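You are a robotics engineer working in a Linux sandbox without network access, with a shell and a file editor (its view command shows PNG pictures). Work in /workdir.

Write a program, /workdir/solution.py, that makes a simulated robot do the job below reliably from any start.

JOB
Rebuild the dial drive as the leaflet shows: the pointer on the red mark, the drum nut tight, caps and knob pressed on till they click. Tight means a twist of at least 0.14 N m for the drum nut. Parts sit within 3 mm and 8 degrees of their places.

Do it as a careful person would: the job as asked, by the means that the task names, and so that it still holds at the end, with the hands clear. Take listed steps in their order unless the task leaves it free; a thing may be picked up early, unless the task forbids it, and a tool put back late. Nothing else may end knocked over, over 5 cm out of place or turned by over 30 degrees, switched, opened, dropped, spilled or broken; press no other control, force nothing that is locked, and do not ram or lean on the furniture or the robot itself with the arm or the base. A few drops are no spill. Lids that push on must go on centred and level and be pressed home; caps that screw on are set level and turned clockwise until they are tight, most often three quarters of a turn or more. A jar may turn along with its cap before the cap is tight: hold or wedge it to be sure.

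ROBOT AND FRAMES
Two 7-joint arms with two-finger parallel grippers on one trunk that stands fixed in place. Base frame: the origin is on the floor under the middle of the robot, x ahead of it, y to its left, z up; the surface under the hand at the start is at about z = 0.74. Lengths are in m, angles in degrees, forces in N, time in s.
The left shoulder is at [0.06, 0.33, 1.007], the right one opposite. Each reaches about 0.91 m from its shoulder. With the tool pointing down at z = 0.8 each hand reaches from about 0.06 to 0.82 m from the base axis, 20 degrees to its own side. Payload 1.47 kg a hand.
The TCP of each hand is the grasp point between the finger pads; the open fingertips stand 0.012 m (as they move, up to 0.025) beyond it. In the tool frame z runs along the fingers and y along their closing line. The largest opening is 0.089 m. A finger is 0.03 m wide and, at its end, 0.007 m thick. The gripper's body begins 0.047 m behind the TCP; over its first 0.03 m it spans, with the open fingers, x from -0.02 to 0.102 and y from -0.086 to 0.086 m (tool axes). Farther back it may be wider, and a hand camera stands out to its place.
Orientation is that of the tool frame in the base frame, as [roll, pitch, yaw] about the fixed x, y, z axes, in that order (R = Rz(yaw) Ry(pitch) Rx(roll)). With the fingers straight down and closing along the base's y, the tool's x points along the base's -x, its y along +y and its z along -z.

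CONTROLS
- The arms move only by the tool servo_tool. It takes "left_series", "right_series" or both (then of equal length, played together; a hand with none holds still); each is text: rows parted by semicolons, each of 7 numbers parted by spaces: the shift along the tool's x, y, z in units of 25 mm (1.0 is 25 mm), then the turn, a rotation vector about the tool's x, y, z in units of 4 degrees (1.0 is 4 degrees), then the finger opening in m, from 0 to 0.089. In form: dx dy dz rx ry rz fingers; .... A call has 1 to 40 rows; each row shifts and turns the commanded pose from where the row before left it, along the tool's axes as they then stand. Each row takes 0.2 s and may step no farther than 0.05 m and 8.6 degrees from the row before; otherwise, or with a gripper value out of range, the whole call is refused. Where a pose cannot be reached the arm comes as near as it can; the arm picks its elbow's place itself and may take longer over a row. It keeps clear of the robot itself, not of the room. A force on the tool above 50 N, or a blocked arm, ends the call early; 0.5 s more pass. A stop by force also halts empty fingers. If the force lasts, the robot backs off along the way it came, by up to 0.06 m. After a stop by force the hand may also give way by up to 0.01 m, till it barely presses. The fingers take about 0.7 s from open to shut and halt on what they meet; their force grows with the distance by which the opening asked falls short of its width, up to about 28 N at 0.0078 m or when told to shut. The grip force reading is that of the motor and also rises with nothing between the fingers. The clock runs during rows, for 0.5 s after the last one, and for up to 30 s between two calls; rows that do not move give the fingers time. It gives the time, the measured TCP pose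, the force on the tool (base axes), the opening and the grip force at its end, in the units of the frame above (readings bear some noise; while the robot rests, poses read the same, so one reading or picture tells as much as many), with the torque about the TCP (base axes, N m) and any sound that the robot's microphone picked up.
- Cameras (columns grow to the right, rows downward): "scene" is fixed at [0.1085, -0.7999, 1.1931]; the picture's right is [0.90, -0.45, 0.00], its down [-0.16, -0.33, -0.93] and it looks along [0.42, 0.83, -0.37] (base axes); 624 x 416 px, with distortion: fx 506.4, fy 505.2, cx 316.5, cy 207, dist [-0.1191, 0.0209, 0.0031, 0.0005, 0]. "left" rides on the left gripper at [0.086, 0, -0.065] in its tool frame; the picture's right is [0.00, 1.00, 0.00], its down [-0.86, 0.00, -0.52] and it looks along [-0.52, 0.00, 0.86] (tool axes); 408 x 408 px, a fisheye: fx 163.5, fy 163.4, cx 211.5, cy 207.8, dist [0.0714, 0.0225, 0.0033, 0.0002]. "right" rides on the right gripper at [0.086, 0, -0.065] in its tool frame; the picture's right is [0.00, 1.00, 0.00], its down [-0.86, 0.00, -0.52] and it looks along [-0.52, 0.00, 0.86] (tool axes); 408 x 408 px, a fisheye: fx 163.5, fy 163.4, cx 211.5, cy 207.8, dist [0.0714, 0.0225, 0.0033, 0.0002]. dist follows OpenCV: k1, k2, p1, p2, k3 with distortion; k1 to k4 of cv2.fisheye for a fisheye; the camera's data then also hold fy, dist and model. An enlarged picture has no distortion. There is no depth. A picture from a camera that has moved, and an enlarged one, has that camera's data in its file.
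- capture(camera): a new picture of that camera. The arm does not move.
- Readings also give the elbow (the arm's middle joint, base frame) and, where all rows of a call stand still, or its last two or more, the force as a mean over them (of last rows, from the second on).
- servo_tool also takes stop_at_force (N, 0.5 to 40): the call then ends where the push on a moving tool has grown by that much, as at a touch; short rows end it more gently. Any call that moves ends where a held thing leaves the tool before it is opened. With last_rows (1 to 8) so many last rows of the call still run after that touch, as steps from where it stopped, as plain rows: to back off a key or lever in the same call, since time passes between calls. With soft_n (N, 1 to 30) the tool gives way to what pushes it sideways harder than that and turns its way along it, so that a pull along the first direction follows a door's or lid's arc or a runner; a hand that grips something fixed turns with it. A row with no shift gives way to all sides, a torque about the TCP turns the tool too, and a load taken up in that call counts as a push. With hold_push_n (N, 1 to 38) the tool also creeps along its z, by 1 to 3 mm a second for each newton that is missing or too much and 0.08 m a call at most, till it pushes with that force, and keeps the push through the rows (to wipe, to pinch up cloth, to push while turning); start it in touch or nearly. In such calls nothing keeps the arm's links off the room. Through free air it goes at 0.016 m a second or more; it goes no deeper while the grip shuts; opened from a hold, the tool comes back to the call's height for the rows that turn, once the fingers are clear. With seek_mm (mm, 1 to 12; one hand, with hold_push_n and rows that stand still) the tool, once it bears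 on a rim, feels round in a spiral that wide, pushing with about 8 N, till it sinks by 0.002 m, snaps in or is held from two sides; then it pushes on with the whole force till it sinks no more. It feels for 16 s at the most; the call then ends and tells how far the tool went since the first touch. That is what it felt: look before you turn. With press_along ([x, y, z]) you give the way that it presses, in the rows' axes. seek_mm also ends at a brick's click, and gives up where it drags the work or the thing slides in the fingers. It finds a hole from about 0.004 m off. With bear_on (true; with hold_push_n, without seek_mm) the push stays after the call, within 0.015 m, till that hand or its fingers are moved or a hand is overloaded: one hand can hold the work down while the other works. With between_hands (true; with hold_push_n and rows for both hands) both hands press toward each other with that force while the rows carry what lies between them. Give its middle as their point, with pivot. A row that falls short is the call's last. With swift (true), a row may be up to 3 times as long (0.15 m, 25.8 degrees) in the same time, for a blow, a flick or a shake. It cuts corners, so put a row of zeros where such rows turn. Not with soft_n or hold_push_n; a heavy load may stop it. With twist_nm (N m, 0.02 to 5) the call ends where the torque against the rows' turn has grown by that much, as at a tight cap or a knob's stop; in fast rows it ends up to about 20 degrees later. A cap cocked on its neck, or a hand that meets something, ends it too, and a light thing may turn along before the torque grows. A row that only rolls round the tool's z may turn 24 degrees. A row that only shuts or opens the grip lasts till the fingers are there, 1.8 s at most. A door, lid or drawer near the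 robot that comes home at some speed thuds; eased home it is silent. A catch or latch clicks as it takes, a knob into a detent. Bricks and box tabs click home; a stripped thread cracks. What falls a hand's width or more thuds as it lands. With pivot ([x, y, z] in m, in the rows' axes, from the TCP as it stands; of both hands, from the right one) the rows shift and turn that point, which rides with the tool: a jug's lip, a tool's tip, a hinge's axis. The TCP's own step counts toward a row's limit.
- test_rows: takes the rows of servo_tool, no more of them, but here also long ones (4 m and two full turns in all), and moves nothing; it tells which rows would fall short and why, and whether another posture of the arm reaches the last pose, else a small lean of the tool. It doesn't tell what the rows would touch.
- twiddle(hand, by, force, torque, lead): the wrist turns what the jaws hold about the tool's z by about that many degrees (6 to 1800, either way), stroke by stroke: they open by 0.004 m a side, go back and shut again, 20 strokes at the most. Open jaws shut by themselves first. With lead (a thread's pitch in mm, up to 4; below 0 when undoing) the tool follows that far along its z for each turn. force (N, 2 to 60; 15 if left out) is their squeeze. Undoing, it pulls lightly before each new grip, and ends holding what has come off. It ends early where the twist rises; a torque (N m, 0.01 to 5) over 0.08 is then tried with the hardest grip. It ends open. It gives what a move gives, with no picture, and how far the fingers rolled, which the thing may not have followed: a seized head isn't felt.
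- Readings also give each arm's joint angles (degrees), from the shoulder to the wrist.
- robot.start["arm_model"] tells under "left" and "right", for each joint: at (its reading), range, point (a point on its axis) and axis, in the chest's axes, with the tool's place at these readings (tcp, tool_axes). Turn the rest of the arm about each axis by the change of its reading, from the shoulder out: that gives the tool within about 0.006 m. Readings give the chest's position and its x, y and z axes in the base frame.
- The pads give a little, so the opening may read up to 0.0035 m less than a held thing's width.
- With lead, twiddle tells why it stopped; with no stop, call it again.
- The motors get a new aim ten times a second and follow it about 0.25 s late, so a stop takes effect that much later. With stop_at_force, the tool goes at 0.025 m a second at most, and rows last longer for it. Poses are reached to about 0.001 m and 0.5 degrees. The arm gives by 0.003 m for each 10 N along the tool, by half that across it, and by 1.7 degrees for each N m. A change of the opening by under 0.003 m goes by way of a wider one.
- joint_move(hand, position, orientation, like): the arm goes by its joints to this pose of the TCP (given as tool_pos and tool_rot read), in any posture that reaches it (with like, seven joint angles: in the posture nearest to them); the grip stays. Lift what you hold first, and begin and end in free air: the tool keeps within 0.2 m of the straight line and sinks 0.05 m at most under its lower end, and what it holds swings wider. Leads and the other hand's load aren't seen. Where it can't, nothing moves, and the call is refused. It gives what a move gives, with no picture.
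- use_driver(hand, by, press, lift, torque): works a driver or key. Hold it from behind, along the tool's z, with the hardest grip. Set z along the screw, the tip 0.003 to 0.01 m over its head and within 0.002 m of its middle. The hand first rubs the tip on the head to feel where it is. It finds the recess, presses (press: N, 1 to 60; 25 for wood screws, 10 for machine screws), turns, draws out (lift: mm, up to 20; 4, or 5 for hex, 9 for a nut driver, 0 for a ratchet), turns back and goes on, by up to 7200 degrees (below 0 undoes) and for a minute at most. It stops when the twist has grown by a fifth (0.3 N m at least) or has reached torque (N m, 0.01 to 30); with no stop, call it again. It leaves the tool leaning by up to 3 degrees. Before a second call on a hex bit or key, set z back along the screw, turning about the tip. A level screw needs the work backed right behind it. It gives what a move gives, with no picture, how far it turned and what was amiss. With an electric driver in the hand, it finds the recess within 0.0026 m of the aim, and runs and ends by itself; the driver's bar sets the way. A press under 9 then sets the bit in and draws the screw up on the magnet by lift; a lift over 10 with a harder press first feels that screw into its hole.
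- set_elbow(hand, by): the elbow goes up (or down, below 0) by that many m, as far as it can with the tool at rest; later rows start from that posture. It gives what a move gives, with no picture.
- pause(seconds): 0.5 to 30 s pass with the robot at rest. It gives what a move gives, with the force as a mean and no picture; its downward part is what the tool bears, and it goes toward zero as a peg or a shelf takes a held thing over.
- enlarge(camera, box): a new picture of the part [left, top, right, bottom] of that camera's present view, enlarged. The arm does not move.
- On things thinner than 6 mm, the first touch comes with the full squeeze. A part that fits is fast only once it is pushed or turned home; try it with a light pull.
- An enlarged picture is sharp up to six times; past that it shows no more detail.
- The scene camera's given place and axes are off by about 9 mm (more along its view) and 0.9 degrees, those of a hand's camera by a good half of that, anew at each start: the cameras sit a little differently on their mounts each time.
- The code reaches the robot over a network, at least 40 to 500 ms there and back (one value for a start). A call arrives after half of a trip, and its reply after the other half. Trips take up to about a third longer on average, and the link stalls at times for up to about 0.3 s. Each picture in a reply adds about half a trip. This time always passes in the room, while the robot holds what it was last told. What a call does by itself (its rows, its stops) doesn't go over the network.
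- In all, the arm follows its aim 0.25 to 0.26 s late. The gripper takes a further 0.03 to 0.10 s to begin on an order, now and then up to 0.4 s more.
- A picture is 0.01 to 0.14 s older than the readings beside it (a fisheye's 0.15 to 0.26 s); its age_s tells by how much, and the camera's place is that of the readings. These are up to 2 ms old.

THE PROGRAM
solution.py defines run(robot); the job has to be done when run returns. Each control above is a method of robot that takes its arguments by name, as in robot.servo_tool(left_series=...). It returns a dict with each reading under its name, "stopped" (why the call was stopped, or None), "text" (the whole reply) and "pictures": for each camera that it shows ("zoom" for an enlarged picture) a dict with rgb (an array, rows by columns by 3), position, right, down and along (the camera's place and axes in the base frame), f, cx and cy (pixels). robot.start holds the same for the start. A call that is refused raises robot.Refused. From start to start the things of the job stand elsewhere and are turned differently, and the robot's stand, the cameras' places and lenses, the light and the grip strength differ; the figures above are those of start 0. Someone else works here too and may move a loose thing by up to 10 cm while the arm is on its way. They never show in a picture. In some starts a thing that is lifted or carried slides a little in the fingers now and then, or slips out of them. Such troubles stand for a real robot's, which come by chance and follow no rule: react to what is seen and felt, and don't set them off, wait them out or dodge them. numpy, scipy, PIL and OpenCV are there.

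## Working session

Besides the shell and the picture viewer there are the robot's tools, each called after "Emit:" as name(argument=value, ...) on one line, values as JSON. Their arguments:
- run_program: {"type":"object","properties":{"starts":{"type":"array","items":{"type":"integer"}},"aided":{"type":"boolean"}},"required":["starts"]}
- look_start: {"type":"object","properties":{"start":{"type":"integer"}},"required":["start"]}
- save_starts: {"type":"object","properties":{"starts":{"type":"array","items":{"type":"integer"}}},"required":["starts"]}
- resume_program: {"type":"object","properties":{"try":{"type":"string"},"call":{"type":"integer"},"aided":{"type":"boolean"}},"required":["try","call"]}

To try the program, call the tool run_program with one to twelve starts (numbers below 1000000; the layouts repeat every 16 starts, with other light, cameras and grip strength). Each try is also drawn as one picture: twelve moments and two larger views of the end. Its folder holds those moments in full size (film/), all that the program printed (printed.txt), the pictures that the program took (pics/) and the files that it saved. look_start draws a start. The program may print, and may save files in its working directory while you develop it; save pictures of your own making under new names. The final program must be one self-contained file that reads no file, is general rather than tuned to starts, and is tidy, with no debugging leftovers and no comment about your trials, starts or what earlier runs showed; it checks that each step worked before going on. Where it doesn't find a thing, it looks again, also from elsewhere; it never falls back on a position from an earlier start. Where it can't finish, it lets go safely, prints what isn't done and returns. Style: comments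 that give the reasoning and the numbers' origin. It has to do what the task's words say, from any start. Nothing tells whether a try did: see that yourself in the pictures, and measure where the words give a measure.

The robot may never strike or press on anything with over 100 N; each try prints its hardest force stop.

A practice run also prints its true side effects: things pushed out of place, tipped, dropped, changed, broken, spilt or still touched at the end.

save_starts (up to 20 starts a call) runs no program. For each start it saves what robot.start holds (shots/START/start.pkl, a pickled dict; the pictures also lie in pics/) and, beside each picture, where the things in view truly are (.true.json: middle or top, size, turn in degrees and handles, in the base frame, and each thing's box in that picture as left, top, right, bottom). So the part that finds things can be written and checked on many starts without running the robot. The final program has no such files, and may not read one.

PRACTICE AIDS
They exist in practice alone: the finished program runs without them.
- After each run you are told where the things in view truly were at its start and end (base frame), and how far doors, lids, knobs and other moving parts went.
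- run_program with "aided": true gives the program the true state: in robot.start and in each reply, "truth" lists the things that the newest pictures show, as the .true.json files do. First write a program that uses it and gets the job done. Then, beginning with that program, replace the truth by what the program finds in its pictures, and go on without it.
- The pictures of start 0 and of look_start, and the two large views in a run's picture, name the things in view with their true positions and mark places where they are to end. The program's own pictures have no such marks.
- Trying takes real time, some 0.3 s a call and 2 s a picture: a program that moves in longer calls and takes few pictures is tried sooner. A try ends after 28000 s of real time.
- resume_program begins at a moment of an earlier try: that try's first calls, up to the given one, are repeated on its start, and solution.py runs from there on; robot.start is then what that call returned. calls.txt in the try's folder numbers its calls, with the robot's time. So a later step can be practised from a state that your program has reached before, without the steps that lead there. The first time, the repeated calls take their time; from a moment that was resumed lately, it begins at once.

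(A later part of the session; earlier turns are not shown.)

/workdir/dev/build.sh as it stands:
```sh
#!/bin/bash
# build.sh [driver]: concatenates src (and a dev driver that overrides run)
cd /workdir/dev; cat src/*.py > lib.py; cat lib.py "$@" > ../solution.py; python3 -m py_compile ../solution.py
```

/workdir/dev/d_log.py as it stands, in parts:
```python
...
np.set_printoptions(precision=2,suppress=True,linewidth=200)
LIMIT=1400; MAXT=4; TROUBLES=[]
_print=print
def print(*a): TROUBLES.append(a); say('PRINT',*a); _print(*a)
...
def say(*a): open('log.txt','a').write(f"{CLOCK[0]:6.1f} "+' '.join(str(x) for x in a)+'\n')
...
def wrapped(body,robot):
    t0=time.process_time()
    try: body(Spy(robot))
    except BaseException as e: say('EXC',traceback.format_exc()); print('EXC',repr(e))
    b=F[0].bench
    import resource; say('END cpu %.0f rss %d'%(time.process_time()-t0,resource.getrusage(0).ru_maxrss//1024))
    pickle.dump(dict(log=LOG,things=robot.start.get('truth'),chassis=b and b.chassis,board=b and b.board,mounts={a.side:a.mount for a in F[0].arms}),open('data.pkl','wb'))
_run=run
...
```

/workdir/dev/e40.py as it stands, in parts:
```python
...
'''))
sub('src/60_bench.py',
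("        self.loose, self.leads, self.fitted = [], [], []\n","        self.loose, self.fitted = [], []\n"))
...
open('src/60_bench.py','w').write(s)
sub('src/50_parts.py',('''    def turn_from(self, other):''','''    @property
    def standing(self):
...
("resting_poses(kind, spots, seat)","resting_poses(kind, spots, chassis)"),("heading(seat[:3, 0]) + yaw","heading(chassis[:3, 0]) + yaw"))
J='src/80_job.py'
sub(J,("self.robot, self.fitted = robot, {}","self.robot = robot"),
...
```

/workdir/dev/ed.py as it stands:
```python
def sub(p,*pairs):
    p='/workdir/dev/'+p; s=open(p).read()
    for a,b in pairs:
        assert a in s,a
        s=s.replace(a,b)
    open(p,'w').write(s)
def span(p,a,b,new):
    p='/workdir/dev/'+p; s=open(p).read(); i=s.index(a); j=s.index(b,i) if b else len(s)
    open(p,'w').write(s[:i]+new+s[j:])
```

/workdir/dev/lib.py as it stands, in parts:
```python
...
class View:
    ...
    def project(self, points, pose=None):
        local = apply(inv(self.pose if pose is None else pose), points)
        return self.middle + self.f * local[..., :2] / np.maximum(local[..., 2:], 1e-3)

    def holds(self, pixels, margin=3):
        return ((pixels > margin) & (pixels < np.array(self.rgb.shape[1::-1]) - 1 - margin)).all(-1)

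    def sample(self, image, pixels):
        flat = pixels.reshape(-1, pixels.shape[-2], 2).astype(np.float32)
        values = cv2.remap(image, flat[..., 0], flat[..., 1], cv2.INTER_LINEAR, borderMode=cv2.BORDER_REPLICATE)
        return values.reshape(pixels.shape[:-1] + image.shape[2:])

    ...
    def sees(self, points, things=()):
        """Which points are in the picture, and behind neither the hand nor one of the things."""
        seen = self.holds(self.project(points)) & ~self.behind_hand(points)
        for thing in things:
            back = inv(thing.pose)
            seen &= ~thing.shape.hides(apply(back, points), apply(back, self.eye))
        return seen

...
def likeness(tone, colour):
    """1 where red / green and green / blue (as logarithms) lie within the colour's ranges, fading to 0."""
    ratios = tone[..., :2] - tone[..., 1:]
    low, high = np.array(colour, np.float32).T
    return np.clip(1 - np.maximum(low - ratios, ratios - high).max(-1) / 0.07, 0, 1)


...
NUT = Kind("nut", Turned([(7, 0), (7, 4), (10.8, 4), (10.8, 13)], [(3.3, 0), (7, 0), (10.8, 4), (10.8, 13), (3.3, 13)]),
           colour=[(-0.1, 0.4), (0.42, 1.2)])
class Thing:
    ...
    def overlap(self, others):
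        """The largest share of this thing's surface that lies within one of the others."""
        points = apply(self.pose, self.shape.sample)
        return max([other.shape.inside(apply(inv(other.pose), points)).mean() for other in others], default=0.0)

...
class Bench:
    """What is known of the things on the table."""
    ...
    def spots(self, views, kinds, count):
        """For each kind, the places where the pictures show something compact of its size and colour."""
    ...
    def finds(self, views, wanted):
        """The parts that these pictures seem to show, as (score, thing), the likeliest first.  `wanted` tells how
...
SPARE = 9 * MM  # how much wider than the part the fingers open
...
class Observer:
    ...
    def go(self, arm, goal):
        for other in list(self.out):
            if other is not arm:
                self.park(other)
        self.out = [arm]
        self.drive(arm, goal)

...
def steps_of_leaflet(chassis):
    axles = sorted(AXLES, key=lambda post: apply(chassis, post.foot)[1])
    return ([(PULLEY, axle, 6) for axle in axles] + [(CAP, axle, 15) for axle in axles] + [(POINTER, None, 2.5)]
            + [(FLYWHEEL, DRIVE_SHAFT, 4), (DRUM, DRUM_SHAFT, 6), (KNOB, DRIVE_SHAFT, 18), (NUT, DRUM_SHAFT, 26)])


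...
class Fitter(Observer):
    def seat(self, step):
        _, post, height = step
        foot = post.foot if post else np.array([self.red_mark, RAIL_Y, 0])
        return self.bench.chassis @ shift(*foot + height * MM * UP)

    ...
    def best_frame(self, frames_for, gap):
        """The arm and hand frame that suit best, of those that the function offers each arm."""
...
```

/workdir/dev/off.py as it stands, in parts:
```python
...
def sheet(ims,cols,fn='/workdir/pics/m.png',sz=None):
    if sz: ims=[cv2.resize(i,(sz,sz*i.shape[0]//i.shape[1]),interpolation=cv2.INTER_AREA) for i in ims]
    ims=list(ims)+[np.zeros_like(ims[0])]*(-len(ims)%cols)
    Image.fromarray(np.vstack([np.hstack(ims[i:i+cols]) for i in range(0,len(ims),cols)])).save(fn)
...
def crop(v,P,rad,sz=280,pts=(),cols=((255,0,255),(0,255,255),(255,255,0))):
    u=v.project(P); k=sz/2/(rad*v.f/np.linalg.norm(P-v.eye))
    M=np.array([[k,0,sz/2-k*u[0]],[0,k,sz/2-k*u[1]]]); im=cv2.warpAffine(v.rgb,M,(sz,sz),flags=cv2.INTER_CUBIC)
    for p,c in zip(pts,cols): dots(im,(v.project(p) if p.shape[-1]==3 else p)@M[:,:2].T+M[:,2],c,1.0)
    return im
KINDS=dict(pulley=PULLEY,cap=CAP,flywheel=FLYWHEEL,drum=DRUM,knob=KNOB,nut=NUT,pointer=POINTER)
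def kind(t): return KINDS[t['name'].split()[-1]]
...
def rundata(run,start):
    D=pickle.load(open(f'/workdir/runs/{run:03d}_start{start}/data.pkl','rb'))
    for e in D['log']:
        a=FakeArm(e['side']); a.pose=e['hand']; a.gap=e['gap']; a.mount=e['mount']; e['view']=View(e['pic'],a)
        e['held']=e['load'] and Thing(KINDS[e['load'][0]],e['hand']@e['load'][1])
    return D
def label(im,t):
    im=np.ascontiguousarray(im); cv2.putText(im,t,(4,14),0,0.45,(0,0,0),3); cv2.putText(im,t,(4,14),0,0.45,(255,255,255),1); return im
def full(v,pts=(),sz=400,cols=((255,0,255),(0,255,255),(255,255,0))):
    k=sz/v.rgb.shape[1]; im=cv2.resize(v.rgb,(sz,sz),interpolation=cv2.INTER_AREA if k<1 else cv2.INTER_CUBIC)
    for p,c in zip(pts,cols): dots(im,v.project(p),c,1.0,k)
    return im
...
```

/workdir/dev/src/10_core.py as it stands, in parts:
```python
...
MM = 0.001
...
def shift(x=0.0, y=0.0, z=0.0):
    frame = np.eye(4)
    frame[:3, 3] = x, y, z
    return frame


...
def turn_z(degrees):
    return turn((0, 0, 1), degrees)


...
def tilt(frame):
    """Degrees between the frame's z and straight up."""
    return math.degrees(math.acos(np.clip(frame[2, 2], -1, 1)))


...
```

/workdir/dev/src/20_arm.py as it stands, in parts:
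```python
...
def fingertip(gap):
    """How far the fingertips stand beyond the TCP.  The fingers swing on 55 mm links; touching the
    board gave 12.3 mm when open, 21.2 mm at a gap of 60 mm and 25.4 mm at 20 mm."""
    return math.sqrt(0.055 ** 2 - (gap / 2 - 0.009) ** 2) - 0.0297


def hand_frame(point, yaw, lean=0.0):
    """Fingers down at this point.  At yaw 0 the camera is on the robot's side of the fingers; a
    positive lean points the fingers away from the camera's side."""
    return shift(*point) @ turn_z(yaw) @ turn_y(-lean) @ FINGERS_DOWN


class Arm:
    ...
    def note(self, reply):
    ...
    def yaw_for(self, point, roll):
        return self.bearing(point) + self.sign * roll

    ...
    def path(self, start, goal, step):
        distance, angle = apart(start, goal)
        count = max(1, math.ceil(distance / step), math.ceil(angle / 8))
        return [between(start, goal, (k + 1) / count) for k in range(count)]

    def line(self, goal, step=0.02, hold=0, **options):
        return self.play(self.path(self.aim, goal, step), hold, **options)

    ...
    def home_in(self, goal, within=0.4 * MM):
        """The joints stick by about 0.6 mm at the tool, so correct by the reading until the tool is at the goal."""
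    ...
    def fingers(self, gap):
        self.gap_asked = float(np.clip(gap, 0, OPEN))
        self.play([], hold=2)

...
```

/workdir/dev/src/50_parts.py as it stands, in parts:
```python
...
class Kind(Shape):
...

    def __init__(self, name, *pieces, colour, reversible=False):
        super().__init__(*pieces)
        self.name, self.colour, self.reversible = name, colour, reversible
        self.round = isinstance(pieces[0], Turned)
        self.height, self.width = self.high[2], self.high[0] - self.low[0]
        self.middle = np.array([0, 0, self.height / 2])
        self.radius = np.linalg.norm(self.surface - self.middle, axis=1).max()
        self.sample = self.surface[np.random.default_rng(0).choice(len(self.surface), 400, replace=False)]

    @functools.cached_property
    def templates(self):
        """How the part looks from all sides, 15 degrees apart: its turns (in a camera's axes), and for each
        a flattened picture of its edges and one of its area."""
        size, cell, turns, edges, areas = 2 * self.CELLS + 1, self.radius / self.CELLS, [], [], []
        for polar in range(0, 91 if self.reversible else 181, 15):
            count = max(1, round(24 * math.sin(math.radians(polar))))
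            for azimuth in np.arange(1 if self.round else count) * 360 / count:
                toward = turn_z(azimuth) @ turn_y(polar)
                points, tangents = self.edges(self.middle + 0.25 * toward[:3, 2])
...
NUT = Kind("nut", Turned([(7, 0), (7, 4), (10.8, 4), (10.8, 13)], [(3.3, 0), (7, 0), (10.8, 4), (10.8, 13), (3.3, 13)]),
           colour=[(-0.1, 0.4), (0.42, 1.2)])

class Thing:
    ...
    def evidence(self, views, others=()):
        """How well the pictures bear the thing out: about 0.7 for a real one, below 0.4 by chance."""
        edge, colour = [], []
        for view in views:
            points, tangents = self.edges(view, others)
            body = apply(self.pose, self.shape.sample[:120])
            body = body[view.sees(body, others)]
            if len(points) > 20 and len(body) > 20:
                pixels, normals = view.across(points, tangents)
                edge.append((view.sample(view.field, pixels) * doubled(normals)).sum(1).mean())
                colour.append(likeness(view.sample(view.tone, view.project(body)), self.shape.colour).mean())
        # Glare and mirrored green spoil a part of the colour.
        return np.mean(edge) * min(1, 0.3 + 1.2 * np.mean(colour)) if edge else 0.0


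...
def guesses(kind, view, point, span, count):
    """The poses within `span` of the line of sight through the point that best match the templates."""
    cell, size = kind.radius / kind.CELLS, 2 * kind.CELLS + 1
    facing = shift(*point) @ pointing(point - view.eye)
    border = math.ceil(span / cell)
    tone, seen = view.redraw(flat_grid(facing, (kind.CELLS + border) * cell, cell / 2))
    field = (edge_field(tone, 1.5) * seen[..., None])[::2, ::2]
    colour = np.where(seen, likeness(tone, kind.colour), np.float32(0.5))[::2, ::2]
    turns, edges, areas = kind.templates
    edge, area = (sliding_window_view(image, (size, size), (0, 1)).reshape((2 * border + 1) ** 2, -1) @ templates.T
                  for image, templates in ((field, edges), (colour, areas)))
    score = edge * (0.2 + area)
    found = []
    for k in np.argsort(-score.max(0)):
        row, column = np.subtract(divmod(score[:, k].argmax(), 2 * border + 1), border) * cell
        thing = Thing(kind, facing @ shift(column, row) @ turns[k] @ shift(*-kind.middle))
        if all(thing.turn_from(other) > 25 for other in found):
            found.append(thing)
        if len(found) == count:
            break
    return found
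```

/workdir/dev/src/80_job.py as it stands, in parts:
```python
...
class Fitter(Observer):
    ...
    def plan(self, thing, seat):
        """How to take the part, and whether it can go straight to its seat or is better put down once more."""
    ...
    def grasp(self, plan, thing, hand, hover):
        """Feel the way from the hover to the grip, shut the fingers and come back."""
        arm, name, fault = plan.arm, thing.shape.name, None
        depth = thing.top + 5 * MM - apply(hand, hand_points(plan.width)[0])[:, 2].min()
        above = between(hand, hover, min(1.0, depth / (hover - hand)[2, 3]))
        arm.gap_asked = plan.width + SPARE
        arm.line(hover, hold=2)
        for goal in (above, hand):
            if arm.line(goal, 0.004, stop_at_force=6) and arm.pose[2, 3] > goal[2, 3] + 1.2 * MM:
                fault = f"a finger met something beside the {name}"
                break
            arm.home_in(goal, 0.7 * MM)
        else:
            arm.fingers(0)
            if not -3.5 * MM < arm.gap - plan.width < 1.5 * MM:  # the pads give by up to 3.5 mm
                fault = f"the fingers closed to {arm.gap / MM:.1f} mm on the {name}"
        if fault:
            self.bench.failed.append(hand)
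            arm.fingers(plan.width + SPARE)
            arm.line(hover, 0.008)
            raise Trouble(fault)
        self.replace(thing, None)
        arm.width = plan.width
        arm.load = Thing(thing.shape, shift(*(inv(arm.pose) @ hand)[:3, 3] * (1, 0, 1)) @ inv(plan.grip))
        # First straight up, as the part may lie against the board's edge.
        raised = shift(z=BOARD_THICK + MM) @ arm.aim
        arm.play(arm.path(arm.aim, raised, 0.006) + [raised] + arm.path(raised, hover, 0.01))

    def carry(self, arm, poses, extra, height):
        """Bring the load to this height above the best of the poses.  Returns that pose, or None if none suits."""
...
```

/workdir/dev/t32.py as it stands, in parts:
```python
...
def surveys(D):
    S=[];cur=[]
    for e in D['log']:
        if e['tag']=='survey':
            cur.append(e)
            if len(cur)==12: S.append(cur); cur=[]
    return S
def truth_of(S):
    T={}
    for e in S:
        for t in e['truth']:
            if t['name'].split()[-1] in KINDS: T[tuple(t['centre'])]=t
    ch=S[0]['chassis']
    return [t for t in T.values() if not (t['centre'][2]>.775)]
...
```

```bash
cd /workdir/dev; python3 - <<'E'
from ed import *
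J='src/80_job.py'
sub(J,("            self.bench.failed.append(hand)\n",""),
("        arm.gap_asked = plan.width + SPARE\n        arm.line(hover, hold=2)\n","        self.bench.failed.append(hand)  # until it has proved good\n        arm.gap_asked = plan.width + SPARE\n        arm.line(hover, hold=2)\n"),
("arm.path(raised, hover, 0.01))\n","arm.path(raised, hover, 0.01))\n        self.bench.failed.pop()\n"))
E
./build.sh d_log.py; cat > t41.py <<'E'
from t32 import *
from multiprocessing import Pool
def one(a):
    run,st=a; D=rundata(run,st); res=[]
    for S in surveys(D)[:2]:
        b=Bench(S[0]['chassis'],D['board']); T=truth_of(S); V=[e['view'] for e in S]
        W=collections.Counter(kind(t) for t in T); out=[]; got=[]
        for sc,th in b.finds(V,W):
            if sum(o.shape is th.shape for o in got)<W[th.shape] and all(max(th.overlap([o]),o.overlap([th]))<.1 for o in got):
                true=any(kind(t) is th.shape and np.linalg.norm(th.middle-t['centre'])<.014 for t in T)
                if sc>.6 and th.standing:
                    got.append(th)
                    if not true: out.append(f'PLAINGHOST {th.shape.name} {sc:.2f}')
                else:
                    out.append(f"{th.shape.name}{'+' if true else '?'}{sc:.2f}/t{tilt(th.pose):.0f}")
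                    if true: got.append(th)
        res.append(f"{run} {st} {len(got)}/{len(T)} "+' '.join(out))
    return '\n'.join(res)
import re
L=[tuple(map(int,re.findall(r'\d+',f))) for f in sorted(glob.glob('/workdir/runs/01[3-9]*/data.pkl'))]
with Pool(4) as p:
    for r in p.imap(one,L): print(r,flush=True)
E
nproc; time OMP_NUM_THREADS=1 python3 t41.py
```

```text
2
13 32 11/11 pulley+0.70/t28
13 32 11/11 
13 41 11/11 flywheel+0.73/t20 pulley+0.72/t52
13 41 11/11 flywheel?0.73/t72 flywheel?0.71/t108 pulley+0.68/t53 flywheel+0.67/t21
13 46 11/11 pulley+0.81/t16
13 46 10/11 pointer+0.65/t18 pulley?0.50/t77 pulley?0.50/t77 pulley?0.31/t72 pulley?0.31/t102 pulley?0.30/t104 pulley?0.26/t107 pulley?0.17/t76 pulley?0.06/t90 pulley?0.03/t106
14 36 11/11 
14 38 11/11 
14 39 11/11 pointer+0.59/t0
14 39 9/9 PLAINGHOST pulley 0.67 drum+0.62/t180 pointer+0.61/t8





17 34 11/11 pulley+0.83/t13 pointer+0.65/t90
17 36 11/11 
17 36 8/8 pointer+0.60/t31
17 37 11/11 knob+0.78/t33 pointer+0.48/t21
17 37 4/5 knob+0.76/t33 nut?0.49/t77 pointer+0.48/t0 nut?0.20/t117 nut?0.11/t113 nut?0.10/t75 nut?0.08/t152 nut?0.07/t63 nut?0.07/t180 nut?0.06/t27 nut?0.04/t24
17 38 11/11 
17 39 11/11 
17 39 9/9 PLAINGHOST pulley 0.68 pointer+0.53/t118
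17 42 11/11 pulley+0.58/t90
17 42 5/5 
19 32 11/11 
19 33 11/11 flywheel+0.68/t27
19 33 2/2 
Still running in the background as job /tmp/bash_jobs.1000/a834184b0777 (pid 4718).
```

```bash
tail -12 /tmp/bash_jobs.1000/a834184b0777/stdout; cd /workdir; grep -n "survey\|PRINT" runs/017_start37/log.txt | cut -c1-500; cd dev; cat > t42.py <<'E'
from t32 import *
D=rundata(17,37); S=surveys(D)[1]; T=truth_of(S)
for t in T: print(t['name'],t['centre'],t['tilt'])
P=np.array([t for t in T if 'nut' in t['name']][0]['centre'])
ims=[label(crop(e['view'],P,.05,250),str(e['view'].sees(P[None]))) for e in S if e['view'].holds(e['view'].project(P[None]))[0]]
print(len(ims))
if ims: sheet(ims,4)
E
python3 t42.py
```

```text
17 39 9/9 PLAINGHOST pulley 0.68 pointer+0.53/t118
17 42 11/11 pulley+0.58/t90
17 42 5/5 
19 32 11/11 
19 33 11/11 flywheel+0.68/t27
19 33 2/2 
19 37 11/11 knob+0.76/t33 pointer+0.57/t21
19 41 11/11 pulley+0.73/t53 flywheel+0.72/t20
19 45 11/11 pointer+0.78/t90
19 45 11/11 pointer+0.71/t90
19 47 11/11 flywheel+0.84/t8 pulley+0.81/t16 nut+0.29/t64
19 47 9/10 flywheel+0.75/t12 pulley?0.66/t18 nut+0.46/t56
2: 104.2 survey -> None board [544.9 -58.8 751.3] <cap [ 476.5 -275.4  757.3] t0F> <drum [ 640.6 -271.5  761.3] t0F> <flywheel [398.9 -69.4 758.3] t0F> <pulley [ 465.7 -122.5  755.8] t0F> <pulley [495.  -35.9 755.8] t0F> <pulley [673.6 -33.9 755.8] t0F> <cap [650.2 207.  757.3] t0F> <knob [ 373.7 -146.1  757.1] t33> <cap [686.1  73.3 757.3] t0F> <nut [479.  165.6 757.8] t0F> <pointer [786.4 363.3 754.6] t65> LEADS 5
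103: 453.5 PRINT pointer: the left arm did not get to [ 0.36 -0.3   0.81] (out of reach); looking again
111: 530.5   survey -> None board [545.1 -59.3 751.3] <drum [ 639.7 -270.5  761.3] t0F> <flywheel [399.1 -69.6 758.3] t0F> <knob [ 373.8 -146.4  756.8] t33> <nut [520.4  55.4 778.8] t77> <pointer [ 370.4 -296.5  748.8] t0F> LEADS 15
126: 613.7 PRINT pointer: the left arm did not get to [ 0.36 -0.3   0.81] (out of reach); looking again
134: 690.5   survey -> None board [545.4 -59.3 751.3] <drum [ 640.9 -271.1  761.3] t0F> <flywheel [398.9 -69.3 758.3] t0F> <knob [ 373.9 -146.3  756.5] t33> <nut [479.2 165.5 757.8] t0F> <pointer [ 369.2 -297.6  752.1] t26> LEADS 1
147: 767.0 PRINT pointer: the left arm did not get to [ 0.36 -0.3   0.81] (out of reach); looking again
155: 843.9   survey -> None board [545.4 -59.2 751.3] <flywheel [399.1 -69.8 758.3] t0F> <drum [ 639.7 -270.9  761.3] t0F> <knob [ 374.3 -146.9  755.6] t33> <pointer [ 368.5 -298.5  750.3] t15> <nut [755.3 303.  748.9] t59> LEADS 4
168: 920.3 PRINT pointer: the left arm did not get to [ 0.36 -0.3   0.81] (out of reach); looking again
176: 998.1   survey -> None board [545.  -59.2 751.3] <flywheel [399.1 -69.5 758.3] t0F> <drum [ 640.8 -271.2  761.3] t0F> <nut [479.  165.3 757.8] t0F> <knob [ 373.8 -146.4  756.3] t34> <pointer [ 368.5 -297.7  751.4] t25> LEADS 10
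189:1074.1 PRINT pointer: the left arm did not get to [ 0.36 -0.3   0.81] (out of reach); looking again
223:1074.1 PRINT EXC SystemExit('limit')
cord drum [0.641, -0.272, 0.761] 0
zinc flywheel [0.4, -0.07, 0.758] 0
orange pointer [0.367, -0.288, 0.753] 26
drum nut [0.479, 0.165, 0.757] 0
black drive knob [0.374, -0.147, 0.757] 34
1
```

```bash
cd /workdir/dev; cat >> t42.py <<'E'
ims=[]
for S in surveys(D)[:4]:
    V=[e['view'] for e in S]; b=Bench(S[0]['chassis'],D['board'])
    print([(round(float(sc),2),round(np.linalg.norm((p-P)[:2])*1000)) for sc,p,v in b.spots(V,[NUT],40)[NUT]][:22])
    for v in V:
        if v.holds(v.project(P[None]))[0]: ims.append(label(full(v,[P[None]],330),str(v.sees(P[None]))))
sheet(ims,3)
E
python3 t42.py
```

```text
cord drum [0.641, -0.272, 0.761] 0
zinc flywheel [0.4, -0.07, 0.758] 0
orange pointer [0.367, -0.288, 0.753] 26
drum nut [0.479, 0.165, 0.757] 0
black drive knob [0.374, -0.147, 0.757] 34
1
[(2.47, 3), (1.78, 187), (1.68, 310), (1.59, 362), (1.37, 190), (1.36, 332), (1.35, 120), (1.28, 376), (1.21, 190), (1.21, 261), (1.13, 302), (1.12, 337), (1.11, 315), (1.04, 349), (1.04, 211), (1.0, 309), (0.82, 143), (0.82, 278), (0.82, 345), (0.71, 237), (0.7, 168), (0.7, 134)]
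[(1.78, 183), (1.48, 115), (1.47, 310), (1.28, 200), (1.15, 350), (1.09, 347), (1.08, 335), (1.02, 314), (0.98, 345), (0.98, 330), (0.95, 354), (0.91, 370), (0.9, 354), (0.86, 163), (0.85, 297), (0.83, 307), (0.82, 212), (0.8, 319), (0.78, 150), (0.77, 277), (0.76, 165), (0.76, 359)]
[(3.29, 3), (1.68, 321), (1.57, 177), (1.5, 216), (1.49, 313), (1.24, 335), (1.24, 318), (1.07, 355), (0.99, 199), (0.98, 278), (0.97, 259), (0.95, 153), (0.95, 112), (0.94, 181), (0.92, 353), (0.81, 300), (0.81, 354), (0.79, 180), (0.78, 298), (0.77, 233), (0.71, 156), (0.71, 215)]
[(2.0, 188), (1.82, 325), (1.55, 348), (1.4, 192), (1.16, 116), (1.15, 304), (1.15, 335), (1.1, 307), (1.0, 128), (0.98, 313), (0.92, 272), (0.9, 212), (0.89, 0), (0.86, 243), (0.83, 331), (0.77, 375), (0.75, 368), (0.72, 299), (0.66, 223), (0.66, 242), (0.64, 184), (0.64, 300)]
```

View /workdir/pics/m.png

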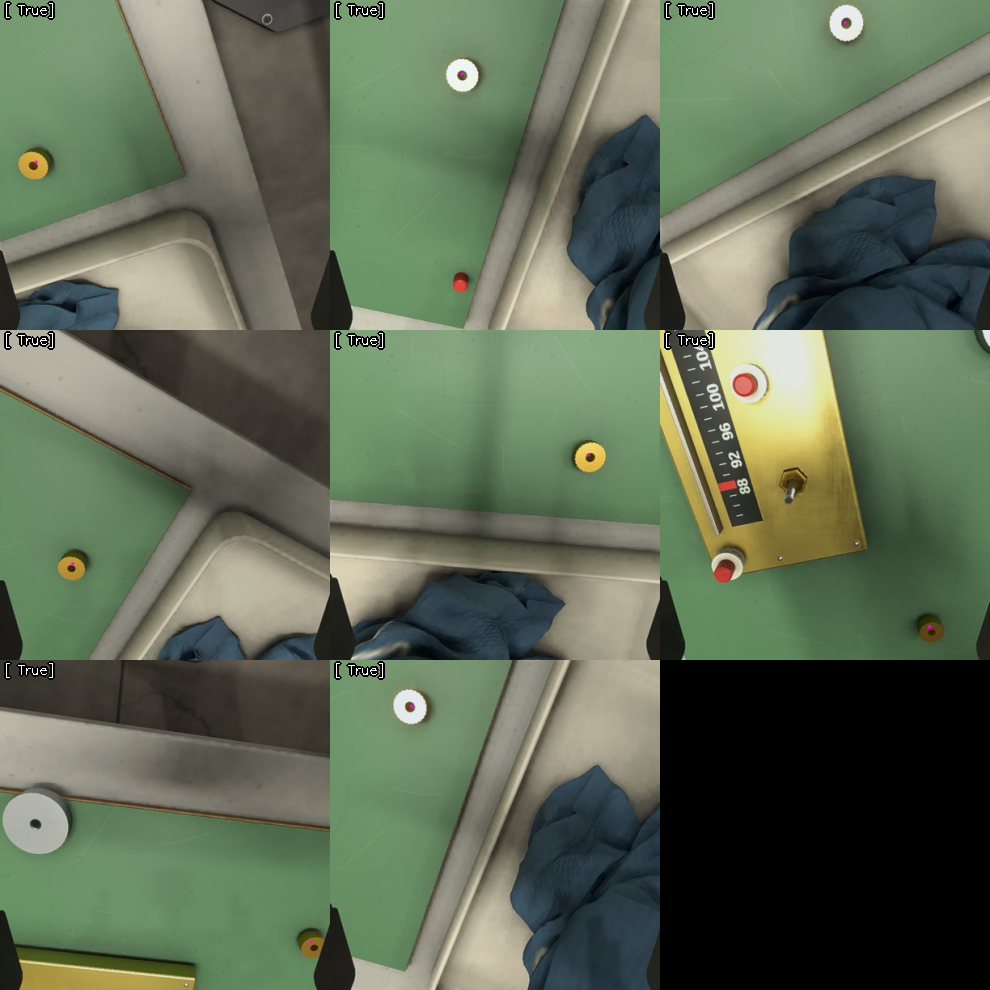

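```bash
cd /workdir/dev; cat > t43.py <<'E'
from t32 import *
import re
L=[tuple(map(int,re.findall(r'\d+',f))) for f in sorted(glob.glob('/workdir/runs/01[3-9]*/data.pkl'))]
ring=np.array([(.007*np.cos(a),.007*np.sin(a),0) for a in np.arange(12)*.52])
ims=[]
for run,st in L:
    D=rundata(run,st); o={'nut':[],'pulley':[]}
    for e in D['log']:
        if e['tag'] not in('survey','pick','inspect','tighten','examine','finish','do') or not e['truth']: continue
        v=e['view']
        for t in e['truth']:
            n=t['name'].split()[-1]
            if n in o and t['tilt']<3:
                P=np.array([*t['centre'][:2],t['foot_top_z'][1]])+ring
                if v.sees(P).all():
                    c=np.median(v.sample(v.rgb,v.project(P)),0); lk=likeness(v.sample(v.tone,v.project(P)),KINDS[n].colour).mean()
                    if n=='pulley': o[n].append(int(c.min()))
                    elif lk<.5: o[n].append((e['tag'],c.astype(int).tolist(),int(v.rgb.max()))); ims.append(label(crop(v,P.mean(0),.02,140),f"{st} {e['tag']}"))
    print(run,st,'pulley min-channel max',max(o['pulley'],default=0),'med',np.median(o['pulley']) if o['pulley'] else 0,o['nut'])
sheet(ims[:35],7)
E
python3 t43.py
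```

```text
13 32 pulley min-channel max 231 med 192.0 []
13 41 pulley min-channel max 212 med 194.0 [('survey', [255, 255, 195], 255)]
13 46 pulley min-channel max 206 med 185.5 []
14 36 pulley min-channel max 254 med 190.0 [('survey', [255, 255, 214], 255)]
14 38 pulley min-channel max 212 med 184.0 []
14 39 pulley min-channel max 228 med 135.5 []
15 36 pulley min-channel max 0 med 0 []
15 38 pulley min-channel max 0 med 0 []
15 39 pulley min-channel max 0 med 0 []
16 36 pulley min-channel max 0 med 0 []
16 38 pulley min-channel max 0 med 0 []
17 34 pulley min-channel max 231 med 119.0 []
17 36 pulley min-channel max 255 med 163.5 [('survey', [254, 254, 220], 255), ('survey', [255, 255, 189], 255)]
17 37 pulley min-channel max 254 med 143.0 [('survey', [239, 244, 241], 249), ('survey', [232, 236, 237], 244), ('survey', [229, 234, 237], 242), ('survey', [226, 230, 181], 233)]
17 38 pulley min-channel max 230 med 98.0 []
17 39 pulley min-channel max 232 med 144.0 []
17 42 pulley min-channel max 238 med 159.0 []
19 32 pulley min-channel max 194 med 141.5 []
19 33 pulley min-channel max 218 med 106.0 [('survey', [255, 255, 179], 255), ('survey', [255, 254, 233], 255)]
19 37 pulley min-channel max 241 med 135.0 [('survey', [230, 235, 234], 240)]
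19 41 pulley min-channel max 217 med 165.0 [('survey', [255, 255, 204], 255)]
19 45 pulley min-channel max 226 med 190.5 [('survey', [255, 255, 253], 255)]
19 47 pulley min-channel max 220 med 139.0 []
```

View /workdir/pics/m.png

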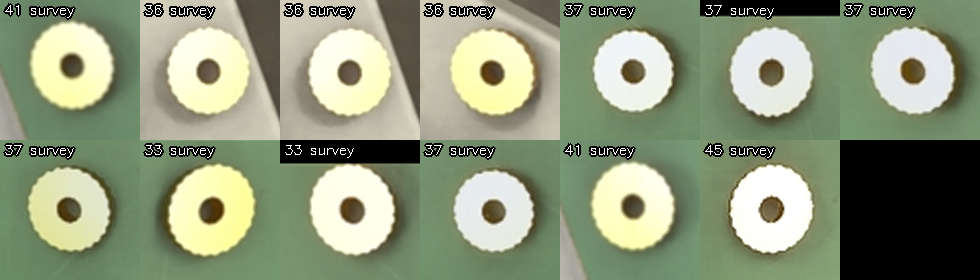

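```bash
cd /workdir/dev; python3 - <<'E'
from ed import *
P='src/50_parts.py'
sub(P,("colour, reversible=False):","colour, reversible=False, shiny=False):"),
("self.name, self.colour, self.reversible = name, colour, reversible","self.name, self.colour, self.reversible, self.shiny = name, colour, reversible, shiny"),
('''    @functools.cached_property
    def templates(self):''','''    def likeness(self, tone):
        """How well the tones suit the part.  Where brass mirrors the lamp it is burnt out, to 225 or more."""
        burnt = tone[..., :2].min(-1) > math.log(220 + 15)
        return np.maximum(likeness(tone, self.colour), np.float32(0.7 * self.shiny) * burnt)

    @functools.cached_property
    def templates(self):'''),
("colour=[(-0.1, 0.4), (0.42, 1.2)])","colour=[(-0.1, 0.4), (0.42, 1.2)], shiny=True)"),
("likeness(view.sample(view.tone, view.project(body)), self.shape.colour)","self.shape.likeness(view.sample(view.tone, view.project(body)))"),
("likeness(tone, kind.colour)","kind.likeness(tone)"))
sub('src/60_bench.py',("likeness(tone, kind.colour)","kind.likeness(tone)"))
E
./build.sh d_log.py; sed -i 's/^L=.*/L=eval(sys.argv[1])/; s/Pool(4)/Pool(2)/; s/surveys(D)\[:2\]/surveys(D)[:4]/' t41.py; time OMP_NUM_THREADS=1 python3 t41.py "[(17,37),(19,45),(17,36),(19,33)]"
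```

```text
17 37 11/11 knob+0.78/t33 pointer+0.48/t21
17 37 5/5 knob+0.76/t33 pointer+0.48/t0
17 37 5/5 knob+0.78/t23 pointer+0.66/t25
17 37 5/5 knob+0.78/t33 pointer+0.50/t13
19 45 11/11 pointer+0.78/t90
19 45 11/11 pointer+0.71/t90
17 36 11/11 
17 36 8/8 pointer+0.60/t31
17 36 4/4 
17 36 4/4 
19 33 11/11 flywheel+0.68/t27
19 33 2/2 
real	4m16.711s
user	8m4.582s
sys	0m9.479s
```

```bash
cd /workdir/dev; cat > d_torque.py <<'E'

def torque_test(robot):
    f=F[0]
    if +f.missing: return
    step=steps_of_leaflet(f.bench.chassis)[-1]; seat=f.seat(step)
    point=np.r_[seat[:2,3],seat[2,3]+6.5*MM+fingertip(.022)]
    arm,hand=f.best_frame(lambda arm:[hand_frame(point,arm.yaw_for(point,50))],.034)
    arm.gap_asked=.034; f.go(arm,shift(z=.015)@hand); arm.line(hand,.004,stop_at_force=6); arm.home_in(hand,.35*MM)
    def rd():
        r=arm.note(robot.pause(seconds=1.0)); t=r[arm.side+'_torque'][2]
        y=[x['yaw'] for x in robot.enlarge(camera=arm.side,box=[170,170,250,250])['truth'] if 'nut' in x['name']]
        return t,y
    out=[rd()]; arm.fingers(0); out.append(rd())
    for k in range(9):
        arm.line(arm.aim@turn_z(1.0)); out.append(rd())
        if abs(out[-1][0]-out[0][0])>.3: break
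    say('TORQUE',out); arm.fingers(.034); arm.line(shift(z=.05)@arm.aim)
def _both(robot): _run(robot); torque_test(robot)
def run(robot): wrapped(_both,robot)
E
sed -i 's/^LIMIT=1400; MAXT=4/LIMIT=1700; MAXT=5/' d_log.py; ./build.sh d_log.py d_torque.py
```

```text
(no output)
```

Emit:
run_program(starts=[32,47,35,36,40,43], aided=true)

```text
start 32: the program ran to its end; ended at 1445 s after 738 calls; force stops 0; side effects: none; picture: runs/020_start32/film.png
truly, at the start (base frame, m): dial drive chassis middle [0.68, -0.084, 0.781], turned -95.0 degrees; nylon pulley middle [0.622, 0.16, 0.755], turned -165.0 degrees; nylon pulley middle [0.592, 0.114, 0.755], turned 78.0 degrees; nylon pulley middle [0.442, 0.177, 0.744], turned 123.0 degrees; cord drum middle [0.431, -0.326, 0.761], turned 92.0 degrees; zinc flywheel middle [0.557, -0.259, 0.758], turned -84.0 degrees; orange pointer middle [0.498, 0.084, 0.759], turned 96.0 degrees; red axle cap middle [0.452, -0.074, 0.757], turned 106.0 degrees; red axle cap middle [0.459, -0.152, 0.757], turned 121.0 degrees; red axle cap middle [0.605, -0.356, 0.757], turned 109.0 degrees; drum nut middle [0.426, 0.018, 0.757], turned 176.0 degrees; black drive knob middle [0.545, -0.162, 0.761], turned -26.0 degrees; blue t-shirt middle [0.622, 0.338, 0.788]; wash basket middle [0.6, 0.33, 0.765], turned -180.0 degrees; green job board middle [0.585, -0.115, 0.745], turned -90.0 degrees
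truly, at the end (base frame, m): dial drive chassis middle [0.679, -0.085, 0.781], turned -95.0 degrees; nylon pulley middle [0.669, -0.092, 0.781], turned -110.0 degrees; nylon pulley middle [0.713, -0.199, 0.781], turned 34.0 degrees; nylon pulley middle [0.731, 0.023, 0.781], turned 58.0 degrees; cord drum middle [0.665, -0.021, 0.787], turned 111.0 degrees; zinc flywheel middle [0.648, -0.154, 0.782], turned -82.0 degrees; orange pointer middle [0.717, -0.032, 0.782], turned -95.0 degrees; red axle cap middle [0.731, 0.024, 0.792], turned 118.0 degrees; red axle cap middle [0.669, -0.092, 0.792], turned 131.0 degrees; red axle cap middle [0.713, -0.2, 0.792], turned 124.0 degrees; drum nut middle [0.665, -0.021, 0.803], turned 136.0 degrees; black drive knob middle [0.648, -0.154, 0.799], turned -27.0 degrees; green job board middle [0.585, -0.115, 0.745], turned -90.0 degrees; dial drive leaflet middle [0.889, -0.08, 0.873], turned -97.0 degrees; blue t-shirt middle [0.623, 0.342, 0.788]; wash basket middle [0.601, 0.334, 0.765], turned 179.0 degrees
pulley: the pulley is not where it was; looking again
pulley: the pulley is not where it was; looking again

start 47: the program ran to its end; ended at 1127 s after 568 calls; force stops 0; side effects: none; picture: runs/020_start47/film.png
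truly, at the start (base frame, m): dial drive chassis middle [0.485, 0.023, 0.781], turned -89.0 degrees; nylon pulley middle [0.373, 0.026, 0.755], turned 116.0 degrees; nylon pulley middle [0.679, 0.03, 0.755], turned 166.0 degrees; nylon pulley middle [0.695, -0.049, 0.755], turned -44.0 degrees; cord drum middle [0.694, -0.213, 0.761], turned 48.0 degrees; zinc flywheel middle [0.348, -0.049, 0.753], turned -65.0 degrees; orange pointer middle [0.415, 0.22, 0.759], turned 54.0 degrees; red axle cap middle [0.622, 0.178, 0.757], turned -49.0 degrees; red axle cap middle [0.591, 0.234, 0.757], turned 77.0 degrees; red axle cap middle [0.462, 0.215, 0.757], turned 98.0 degrees; drum nut middle [0.397, 0.273, 0.75], turned -12.0 degrees; black drive knob middle [0.467, -0.156, 0.761], turned -19.0 degrees; blue t-shirt middle [0.572, 0.438, 0.788]; wash basket middle [0.55, 0.43, 0.765], turned -180.0 degrees; green job board middle [0.535, -0.015, 0.745], turned -90.0 degrees
truly, at the end (base frame, m): dial drive chassis middle [0.484, 0.024, 0.781], turned -89.0 degrees; nylon pulley middle [0.475, 0.016, 0.781], turned 111.0 degrees; nylon pulley middle [0.525, 0.136, 0.781], turned -156.0 degrees; nylon pulley middle [0.53, -0.087, 0.781], turned -79.0 degrees; cord drum middle [0.464, 0.085, 0.787], turned 60.0 degrees; zinc flywheel middle [0.461, -0.049, 0.782], turned -50.0 degrees; orange pointer middle [0.516, 0.08, 0.782], turned -88.0 degrees; red axle cap middle [0.53, -0.087, 0.792], turned -68.0 degrees; red axle cap middle [0.524, 0.137, 0.792], turned 70.0 degrees; red axle cap middle [0.476, 0.015, 0.792], turned 78.0 degrees; drum nut middle [0.464, 0.085, 0.803], turned -86.0 degrees; black drive knob middle [0.461, -0.049, 0.799], turned -8.0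 degrees; green job board middle [0.535, -0.015, 0.745], turned -90.0 degrees; blue t-shirt middle [0.572, 0.439, 0.788]; wash basket middle [0.55, 0.432, 0.765], turned 180.0 degrees; dial drive leaflet middle [0.861, -0.048, 0.873], turned -89.0 degrees

start 35: the program ran to its end; ended at 1262 s after 570 calls; force stops 0; side effects: none; picture: runs/020_start35/film.png
truly, at the start (base frame, m): dial drive chassis middle [0.678, -0.016, 0.781], turned 75.0 degrees; nylon pulley middle [0.556, -0.022, 0.755], turned 56.0 degrees; nylon pulley middle [0.624, 0.246, 0.755], turned -37.0 degrees; nylon pulley middle [0.435, 0.188, 0.755], turned -173.0 degrees; cord drum middle [0.722, -0.217, 0.761], turned 108.0 degrees; zinc flywheel middle [0.426, -0.202, 0.758], turned 9.0 degrees; orange pointer middle [0.494, -0.24, 0.759], turned 110.0 degrees; red axle cap middle [0.508, 0.228, 0.757], turned 168.0 degrees; red axle cap middle [0.441, 0.234, 0.757], turned 38.0 degrees; red axle cap middle [0.477, -0.171, 0.757], turned -114.0 degrees; drum nut middle [0.576, -0.221, 0.757], turned 18.0 degrees; black drive knob middle [0.409, -0.09, 0.756], turned 50.0 degrees; folded blue t-shirt middle [0.584, -0.464, 0.769], turned -89.0 degrees; green job board middle [0.585, -0.015, 0.745], turned -90.0 degrees; folded blue t-shirt middle [0.601, -0.459, 0.749], turned -91.0 degrees
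truly, at the end (base frame, m): dial drive chassis middle [0.678, -0.016, 0.781], turned 75.0 degrees; nylon pulley middle [0.608, -0.114, 0.781], turned 1.0 degrees; nylon pulley middle [0.665, 0.103, 0.781], turned -59.0 degrees; nylon pulley middle [0.689, -0.011, 0.781], turned 175.0 degrees; cord drum middle [0.681, -0.081, 0.787], turned 122.0 degrees; zinc flywheel middle [0.721, 0.047, 0.782], turned 13.0 degrees; orange pointer middle [0.632, -0.063, 0.782], turned 75.0 degrees; red axle cap middle [0.689, -0.011, 0.792], turned 145.0 degrees; red axle cap middle [0.665, 0.103, 0.792], turned 27.0 degrees; red axle cap middle [0.608, -0.114, 0.792], turned -93.0 degrees; drum nut middle [0.681, -0.081, 0.803], turned 13.0 degrees; black drive knob middle [0.72, 0.047, 0.799], turned -169.0 degrees; green job board middle [0.585, -0.015, 0.745], turned -90.0 degrees; dial drive leaflet middle [0.908, 0.074, 0.873], turned -89.0 degrees; folded blue t-shirt middle [0.601, -0.459, 0.749], turned -91.0 degrees; folded blue t-shirt middle [0.584, -0.464, 0.769], turned -89.0 degrees

start 36: the program ran to its end; ended at 1154 s after 649 calls; force stops 0; side effects: none; picture: runs/020_start36/film.png
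truly, at the start (base frame, m): dial drive chassis middle [0.671, -0.115, 0.781], turned -90.0 degrees; nylon pulley middle [0.473, -0.091, 0.755], turned -62.0 degrees; nylon pulley middle [0.572, -0.168, 0.755], turned -6.0 degrees; nylon pulley middle [0.58, -0.059, 0.755], turned 106.0 degrees; cord drum middle [0.793, -0.178, 0.761], turned -166.0 degrees; zinc flywheel middle [0.676, -0.346, 0.758], turned -16.0 degrees; orange pointer middle [0.609, -0.292, 0.759], turned 23.0 degrees; red axle cap middle [0.512, 0.129, 0.757], turned 68.0 degrees; red axle cap middle [0.731, 0.096, 0.757], turned 31.0 degrees; red axle cap middle [0.667, 0.14, 0.757], turned -140.0 degrees; drum nut middle [0.439, 0.063, 0.746], turned -121.0 degrees; black drive knob middle [0.552, -0.354, 0.761], turned 32.0 degrees; blue t-shirt middle [0.672, 0.338, 0.788]; green job board middle [0.635, -0.115, 0.745], turned -90.0 degrees; wash basket middle [0.65, 0.33, 0.765], turned -180.0 degrees
truly, at the end (base frame, m): dial drive chassis middle [0.671, -0.115, 0.781], turned -90.0 degrees; nylon pulley middle [0.662, -0.123, 0.781], turned -86.0 degrees; nylon pulley middle [0.714, -0.227, 0.781], turned -33.0 degrees; nylon pulley middle [0.714, -0.003, 0.781], turned -156.0 degrees; cord drum middle [0.651, -0.053, 0.787], turned -166.0 degrees; zinc flywheel middle [0.646, -0.187, 0.782], turned -8.0 degrees; orange pointer middle [0.704, -0.058, 0.782], turned -90.0 degrees; red axle cap middle [0.662, -0.123, 0.792], turned 42.0 degrees; red axle cap middle [0.714, -0.227, 0.792], turned 4.0 degrees; red axle cap middle [0.714, -0.003, 0.792], turned -151.0 degrees; drum nut middle [0.652, -0.053, 0.803], turned -164.0 degrees; black drive knob middle [0.646, -0.187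, 0.799], turned 40.0 degrees; green job board middle [0.635, -0.115, 0.745], turned -90.0 degrees; dial drive leaflet middle [0.984, -0.091, 0.873], turned -96.0 degrees; blue t-shirt middle [0.672, 0.338, 0.788]; wash basket middle [0.65, 0.33, 0.765], turned -180.0 degrees
pulley: the pulley does not sit in the fingers as it was taken; looking again
cap: the cap is not where it was; looking again

start 40: the program ran to its end; ended at 1102 s after 594 calls; force stops 0; side effects: none; picture: runs/020_start40/film.png
truly, at the start (base frame, m): dial drive chassis middle [0.571, -0.015, 0.781], turned -90.0 degrees; nylon pulley middle [0.507, 0.257, 0.755], turned 120.0 degrees; nylon pulley middle [0.599, 0.229, 0.755], turned -8.0 degrees; nylon pulley middle [0.396, -0.049, 0.755], turned -92.0 degrees; cord drum middle [0.684, -0.16, 0.761], turned -164.0 degrees; zinc flywheel middle [0.35, -0.161, 0.753], turned 67.0 degrees; orange pointer middle [0.454, 0.018, 0.759], turned -2.0 degrees; red axle cap middle [0.493, -0.237, 0.757], turned 51.0 degrees; red axle cap middle [0.666, 0.018, 0.757], turned -97.0 degrees; drum nut middle [0.566, -0.186, 0.757], turned 157.0 degrees; black drive knob middle [0.474, -0.164, 0.761], turned 136.0 degrees; green job board middle [0.535, -0.015, 0.745], turned -90.0 degrees; blue t-shirt middle [0.572, 0.438, 0.788]; wash basket middle [0.55, 0.43, 0.765], turned -180.0 degrees
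truly, at the end (base frame, m): dial drive chassis middle [0.571, -0.015, 0.781], turned -90.0 degrees; nylon pulley middle [0.614, 0.098, 0.781], turned 109.0 degrees; nylon pulley middle [0.562, -0.022, 0.781], turned -33.0 degrees; nylon pulley middle [0.614, -0.126, 0.781], turned -144.0 degrees; cord drum middle [0.551, 0.047, 0.787], turned -133.0 degrees; zinc flywheel middle [0.546, -0.086, 0.782], turned 24.0 degrees; orange pointer middle [0.605, 0.042, 0.782], turned -90.0 degrees; red axle cap middle [0.614, -0.127, 0.792], turned 55.0 degrees; red axle cap middle [0.562, -0.023, 0.792], turned -103.0 degrees; drum nut middle [0.552, 0.047, 0.803], turned 157.0 degrees; black drive knob middle [0.546, -0.087, 0.799], turned 132.0 degrees; green job board middle [0.535, -0.015, 0.745], turned -90.0 degrees; dial drive leaflet middle [0.871, 0.051, 0.873], turned -92.0 degrees; screening can middle [0.52, -0.69, 0.796], turned -90.0 degrees; blue t-shirt middle [0.572, 0.438, 0.788]; folded blue t-shirt middle [0.534, -0.464, 0.769], turned -89.0 degrees
flywheel: the flywheel is not where it was; looking again

start 43: the program ran to its end; ended at 1044 s after 613 calls; force stops 0; side effects: none; picture: runs/020_start43/film.png
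truly, at the start (base frame, m): dial drive chassis middle [0.671, 0.035, 0.781], turned -90.0 degrees; nylon pulley middle [0.601, 0.248, 0.755], turned -101.0 degrees; nylon pulley middle [0.78, 0.203, 0.755], turned -163.0 degrees; nylon pulley middle [0.525, 0.269, 0.755], turned 110.0 degrees; cord drum middle [0.72, -0.171, 0.761], turned -54.0 degrees; zinc flywheel middle [0.473, -0.169, 0.758], turned -85.0 degrees; orange pointer middle [0.61, -0.168, 0.759], turned 112.0 degrees; red axle cap middle [0.499, 0.056, 0.757], turned -164.0 degrees; red axle cap middle [0.751, 0.239, 0.757], turned 172.0 degrees; drum nut middle [0.504, 0.184, 0.757], turned 70.0 degrees; black drive knob middle [0.544, -0.07, 0.761], turned -172.0 degrees; green job board middle [0.635, 0.035, 0.745], turned -90.0 degrees
truly, at the end (base frame, m): dial drive chassis middle [0.67, 0.035, 0.781], turned -90.0 degrees; nylon pulley middle [0.661, 0.027, 0.781], turned -121.0 degrees; nylon pulley middle [0.714, -0.076, 0.781], turned -160.0 degrees; nylon pulley middle [0.713, 0.147, 0.781], turned 125.0 degrees; cord drum middle [0.651, 0.097, 0.787], turned -17.0 degrees; zinc flywheel middle [0.646, -0.037, 0.782], turned -73.0 degrees; orange pointer middle [0.703, 0.092, 0.782], turned -90.0 degrees; red axle cap middle [0.661, 0.027, 0.792], turned -62.0 degrees; red axle cap middle [0.714, -0.077, 0.792], turned -160.0 degrees; red axle cap middle [0.713, 0.147, 0.792], turned -176.0 degrees; drum nut middle [0.651, 0.097, 0.803], turned 50.0 degrees; black drive knob middle [0.646, -0.037, 0.799], turned -171.0 degrees; green job board middle [0.635, 0.035, 0.745], turned -90.0 degrees; dial drive leaflet middle [0.934, 0.111, 0.873], turned -86.0 degrees; blue t-shirt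 middle [0.672, 0.488, 0.788]; wash basket middle [0.65, 0.48, 0.765], turned -180.0 degrees
```

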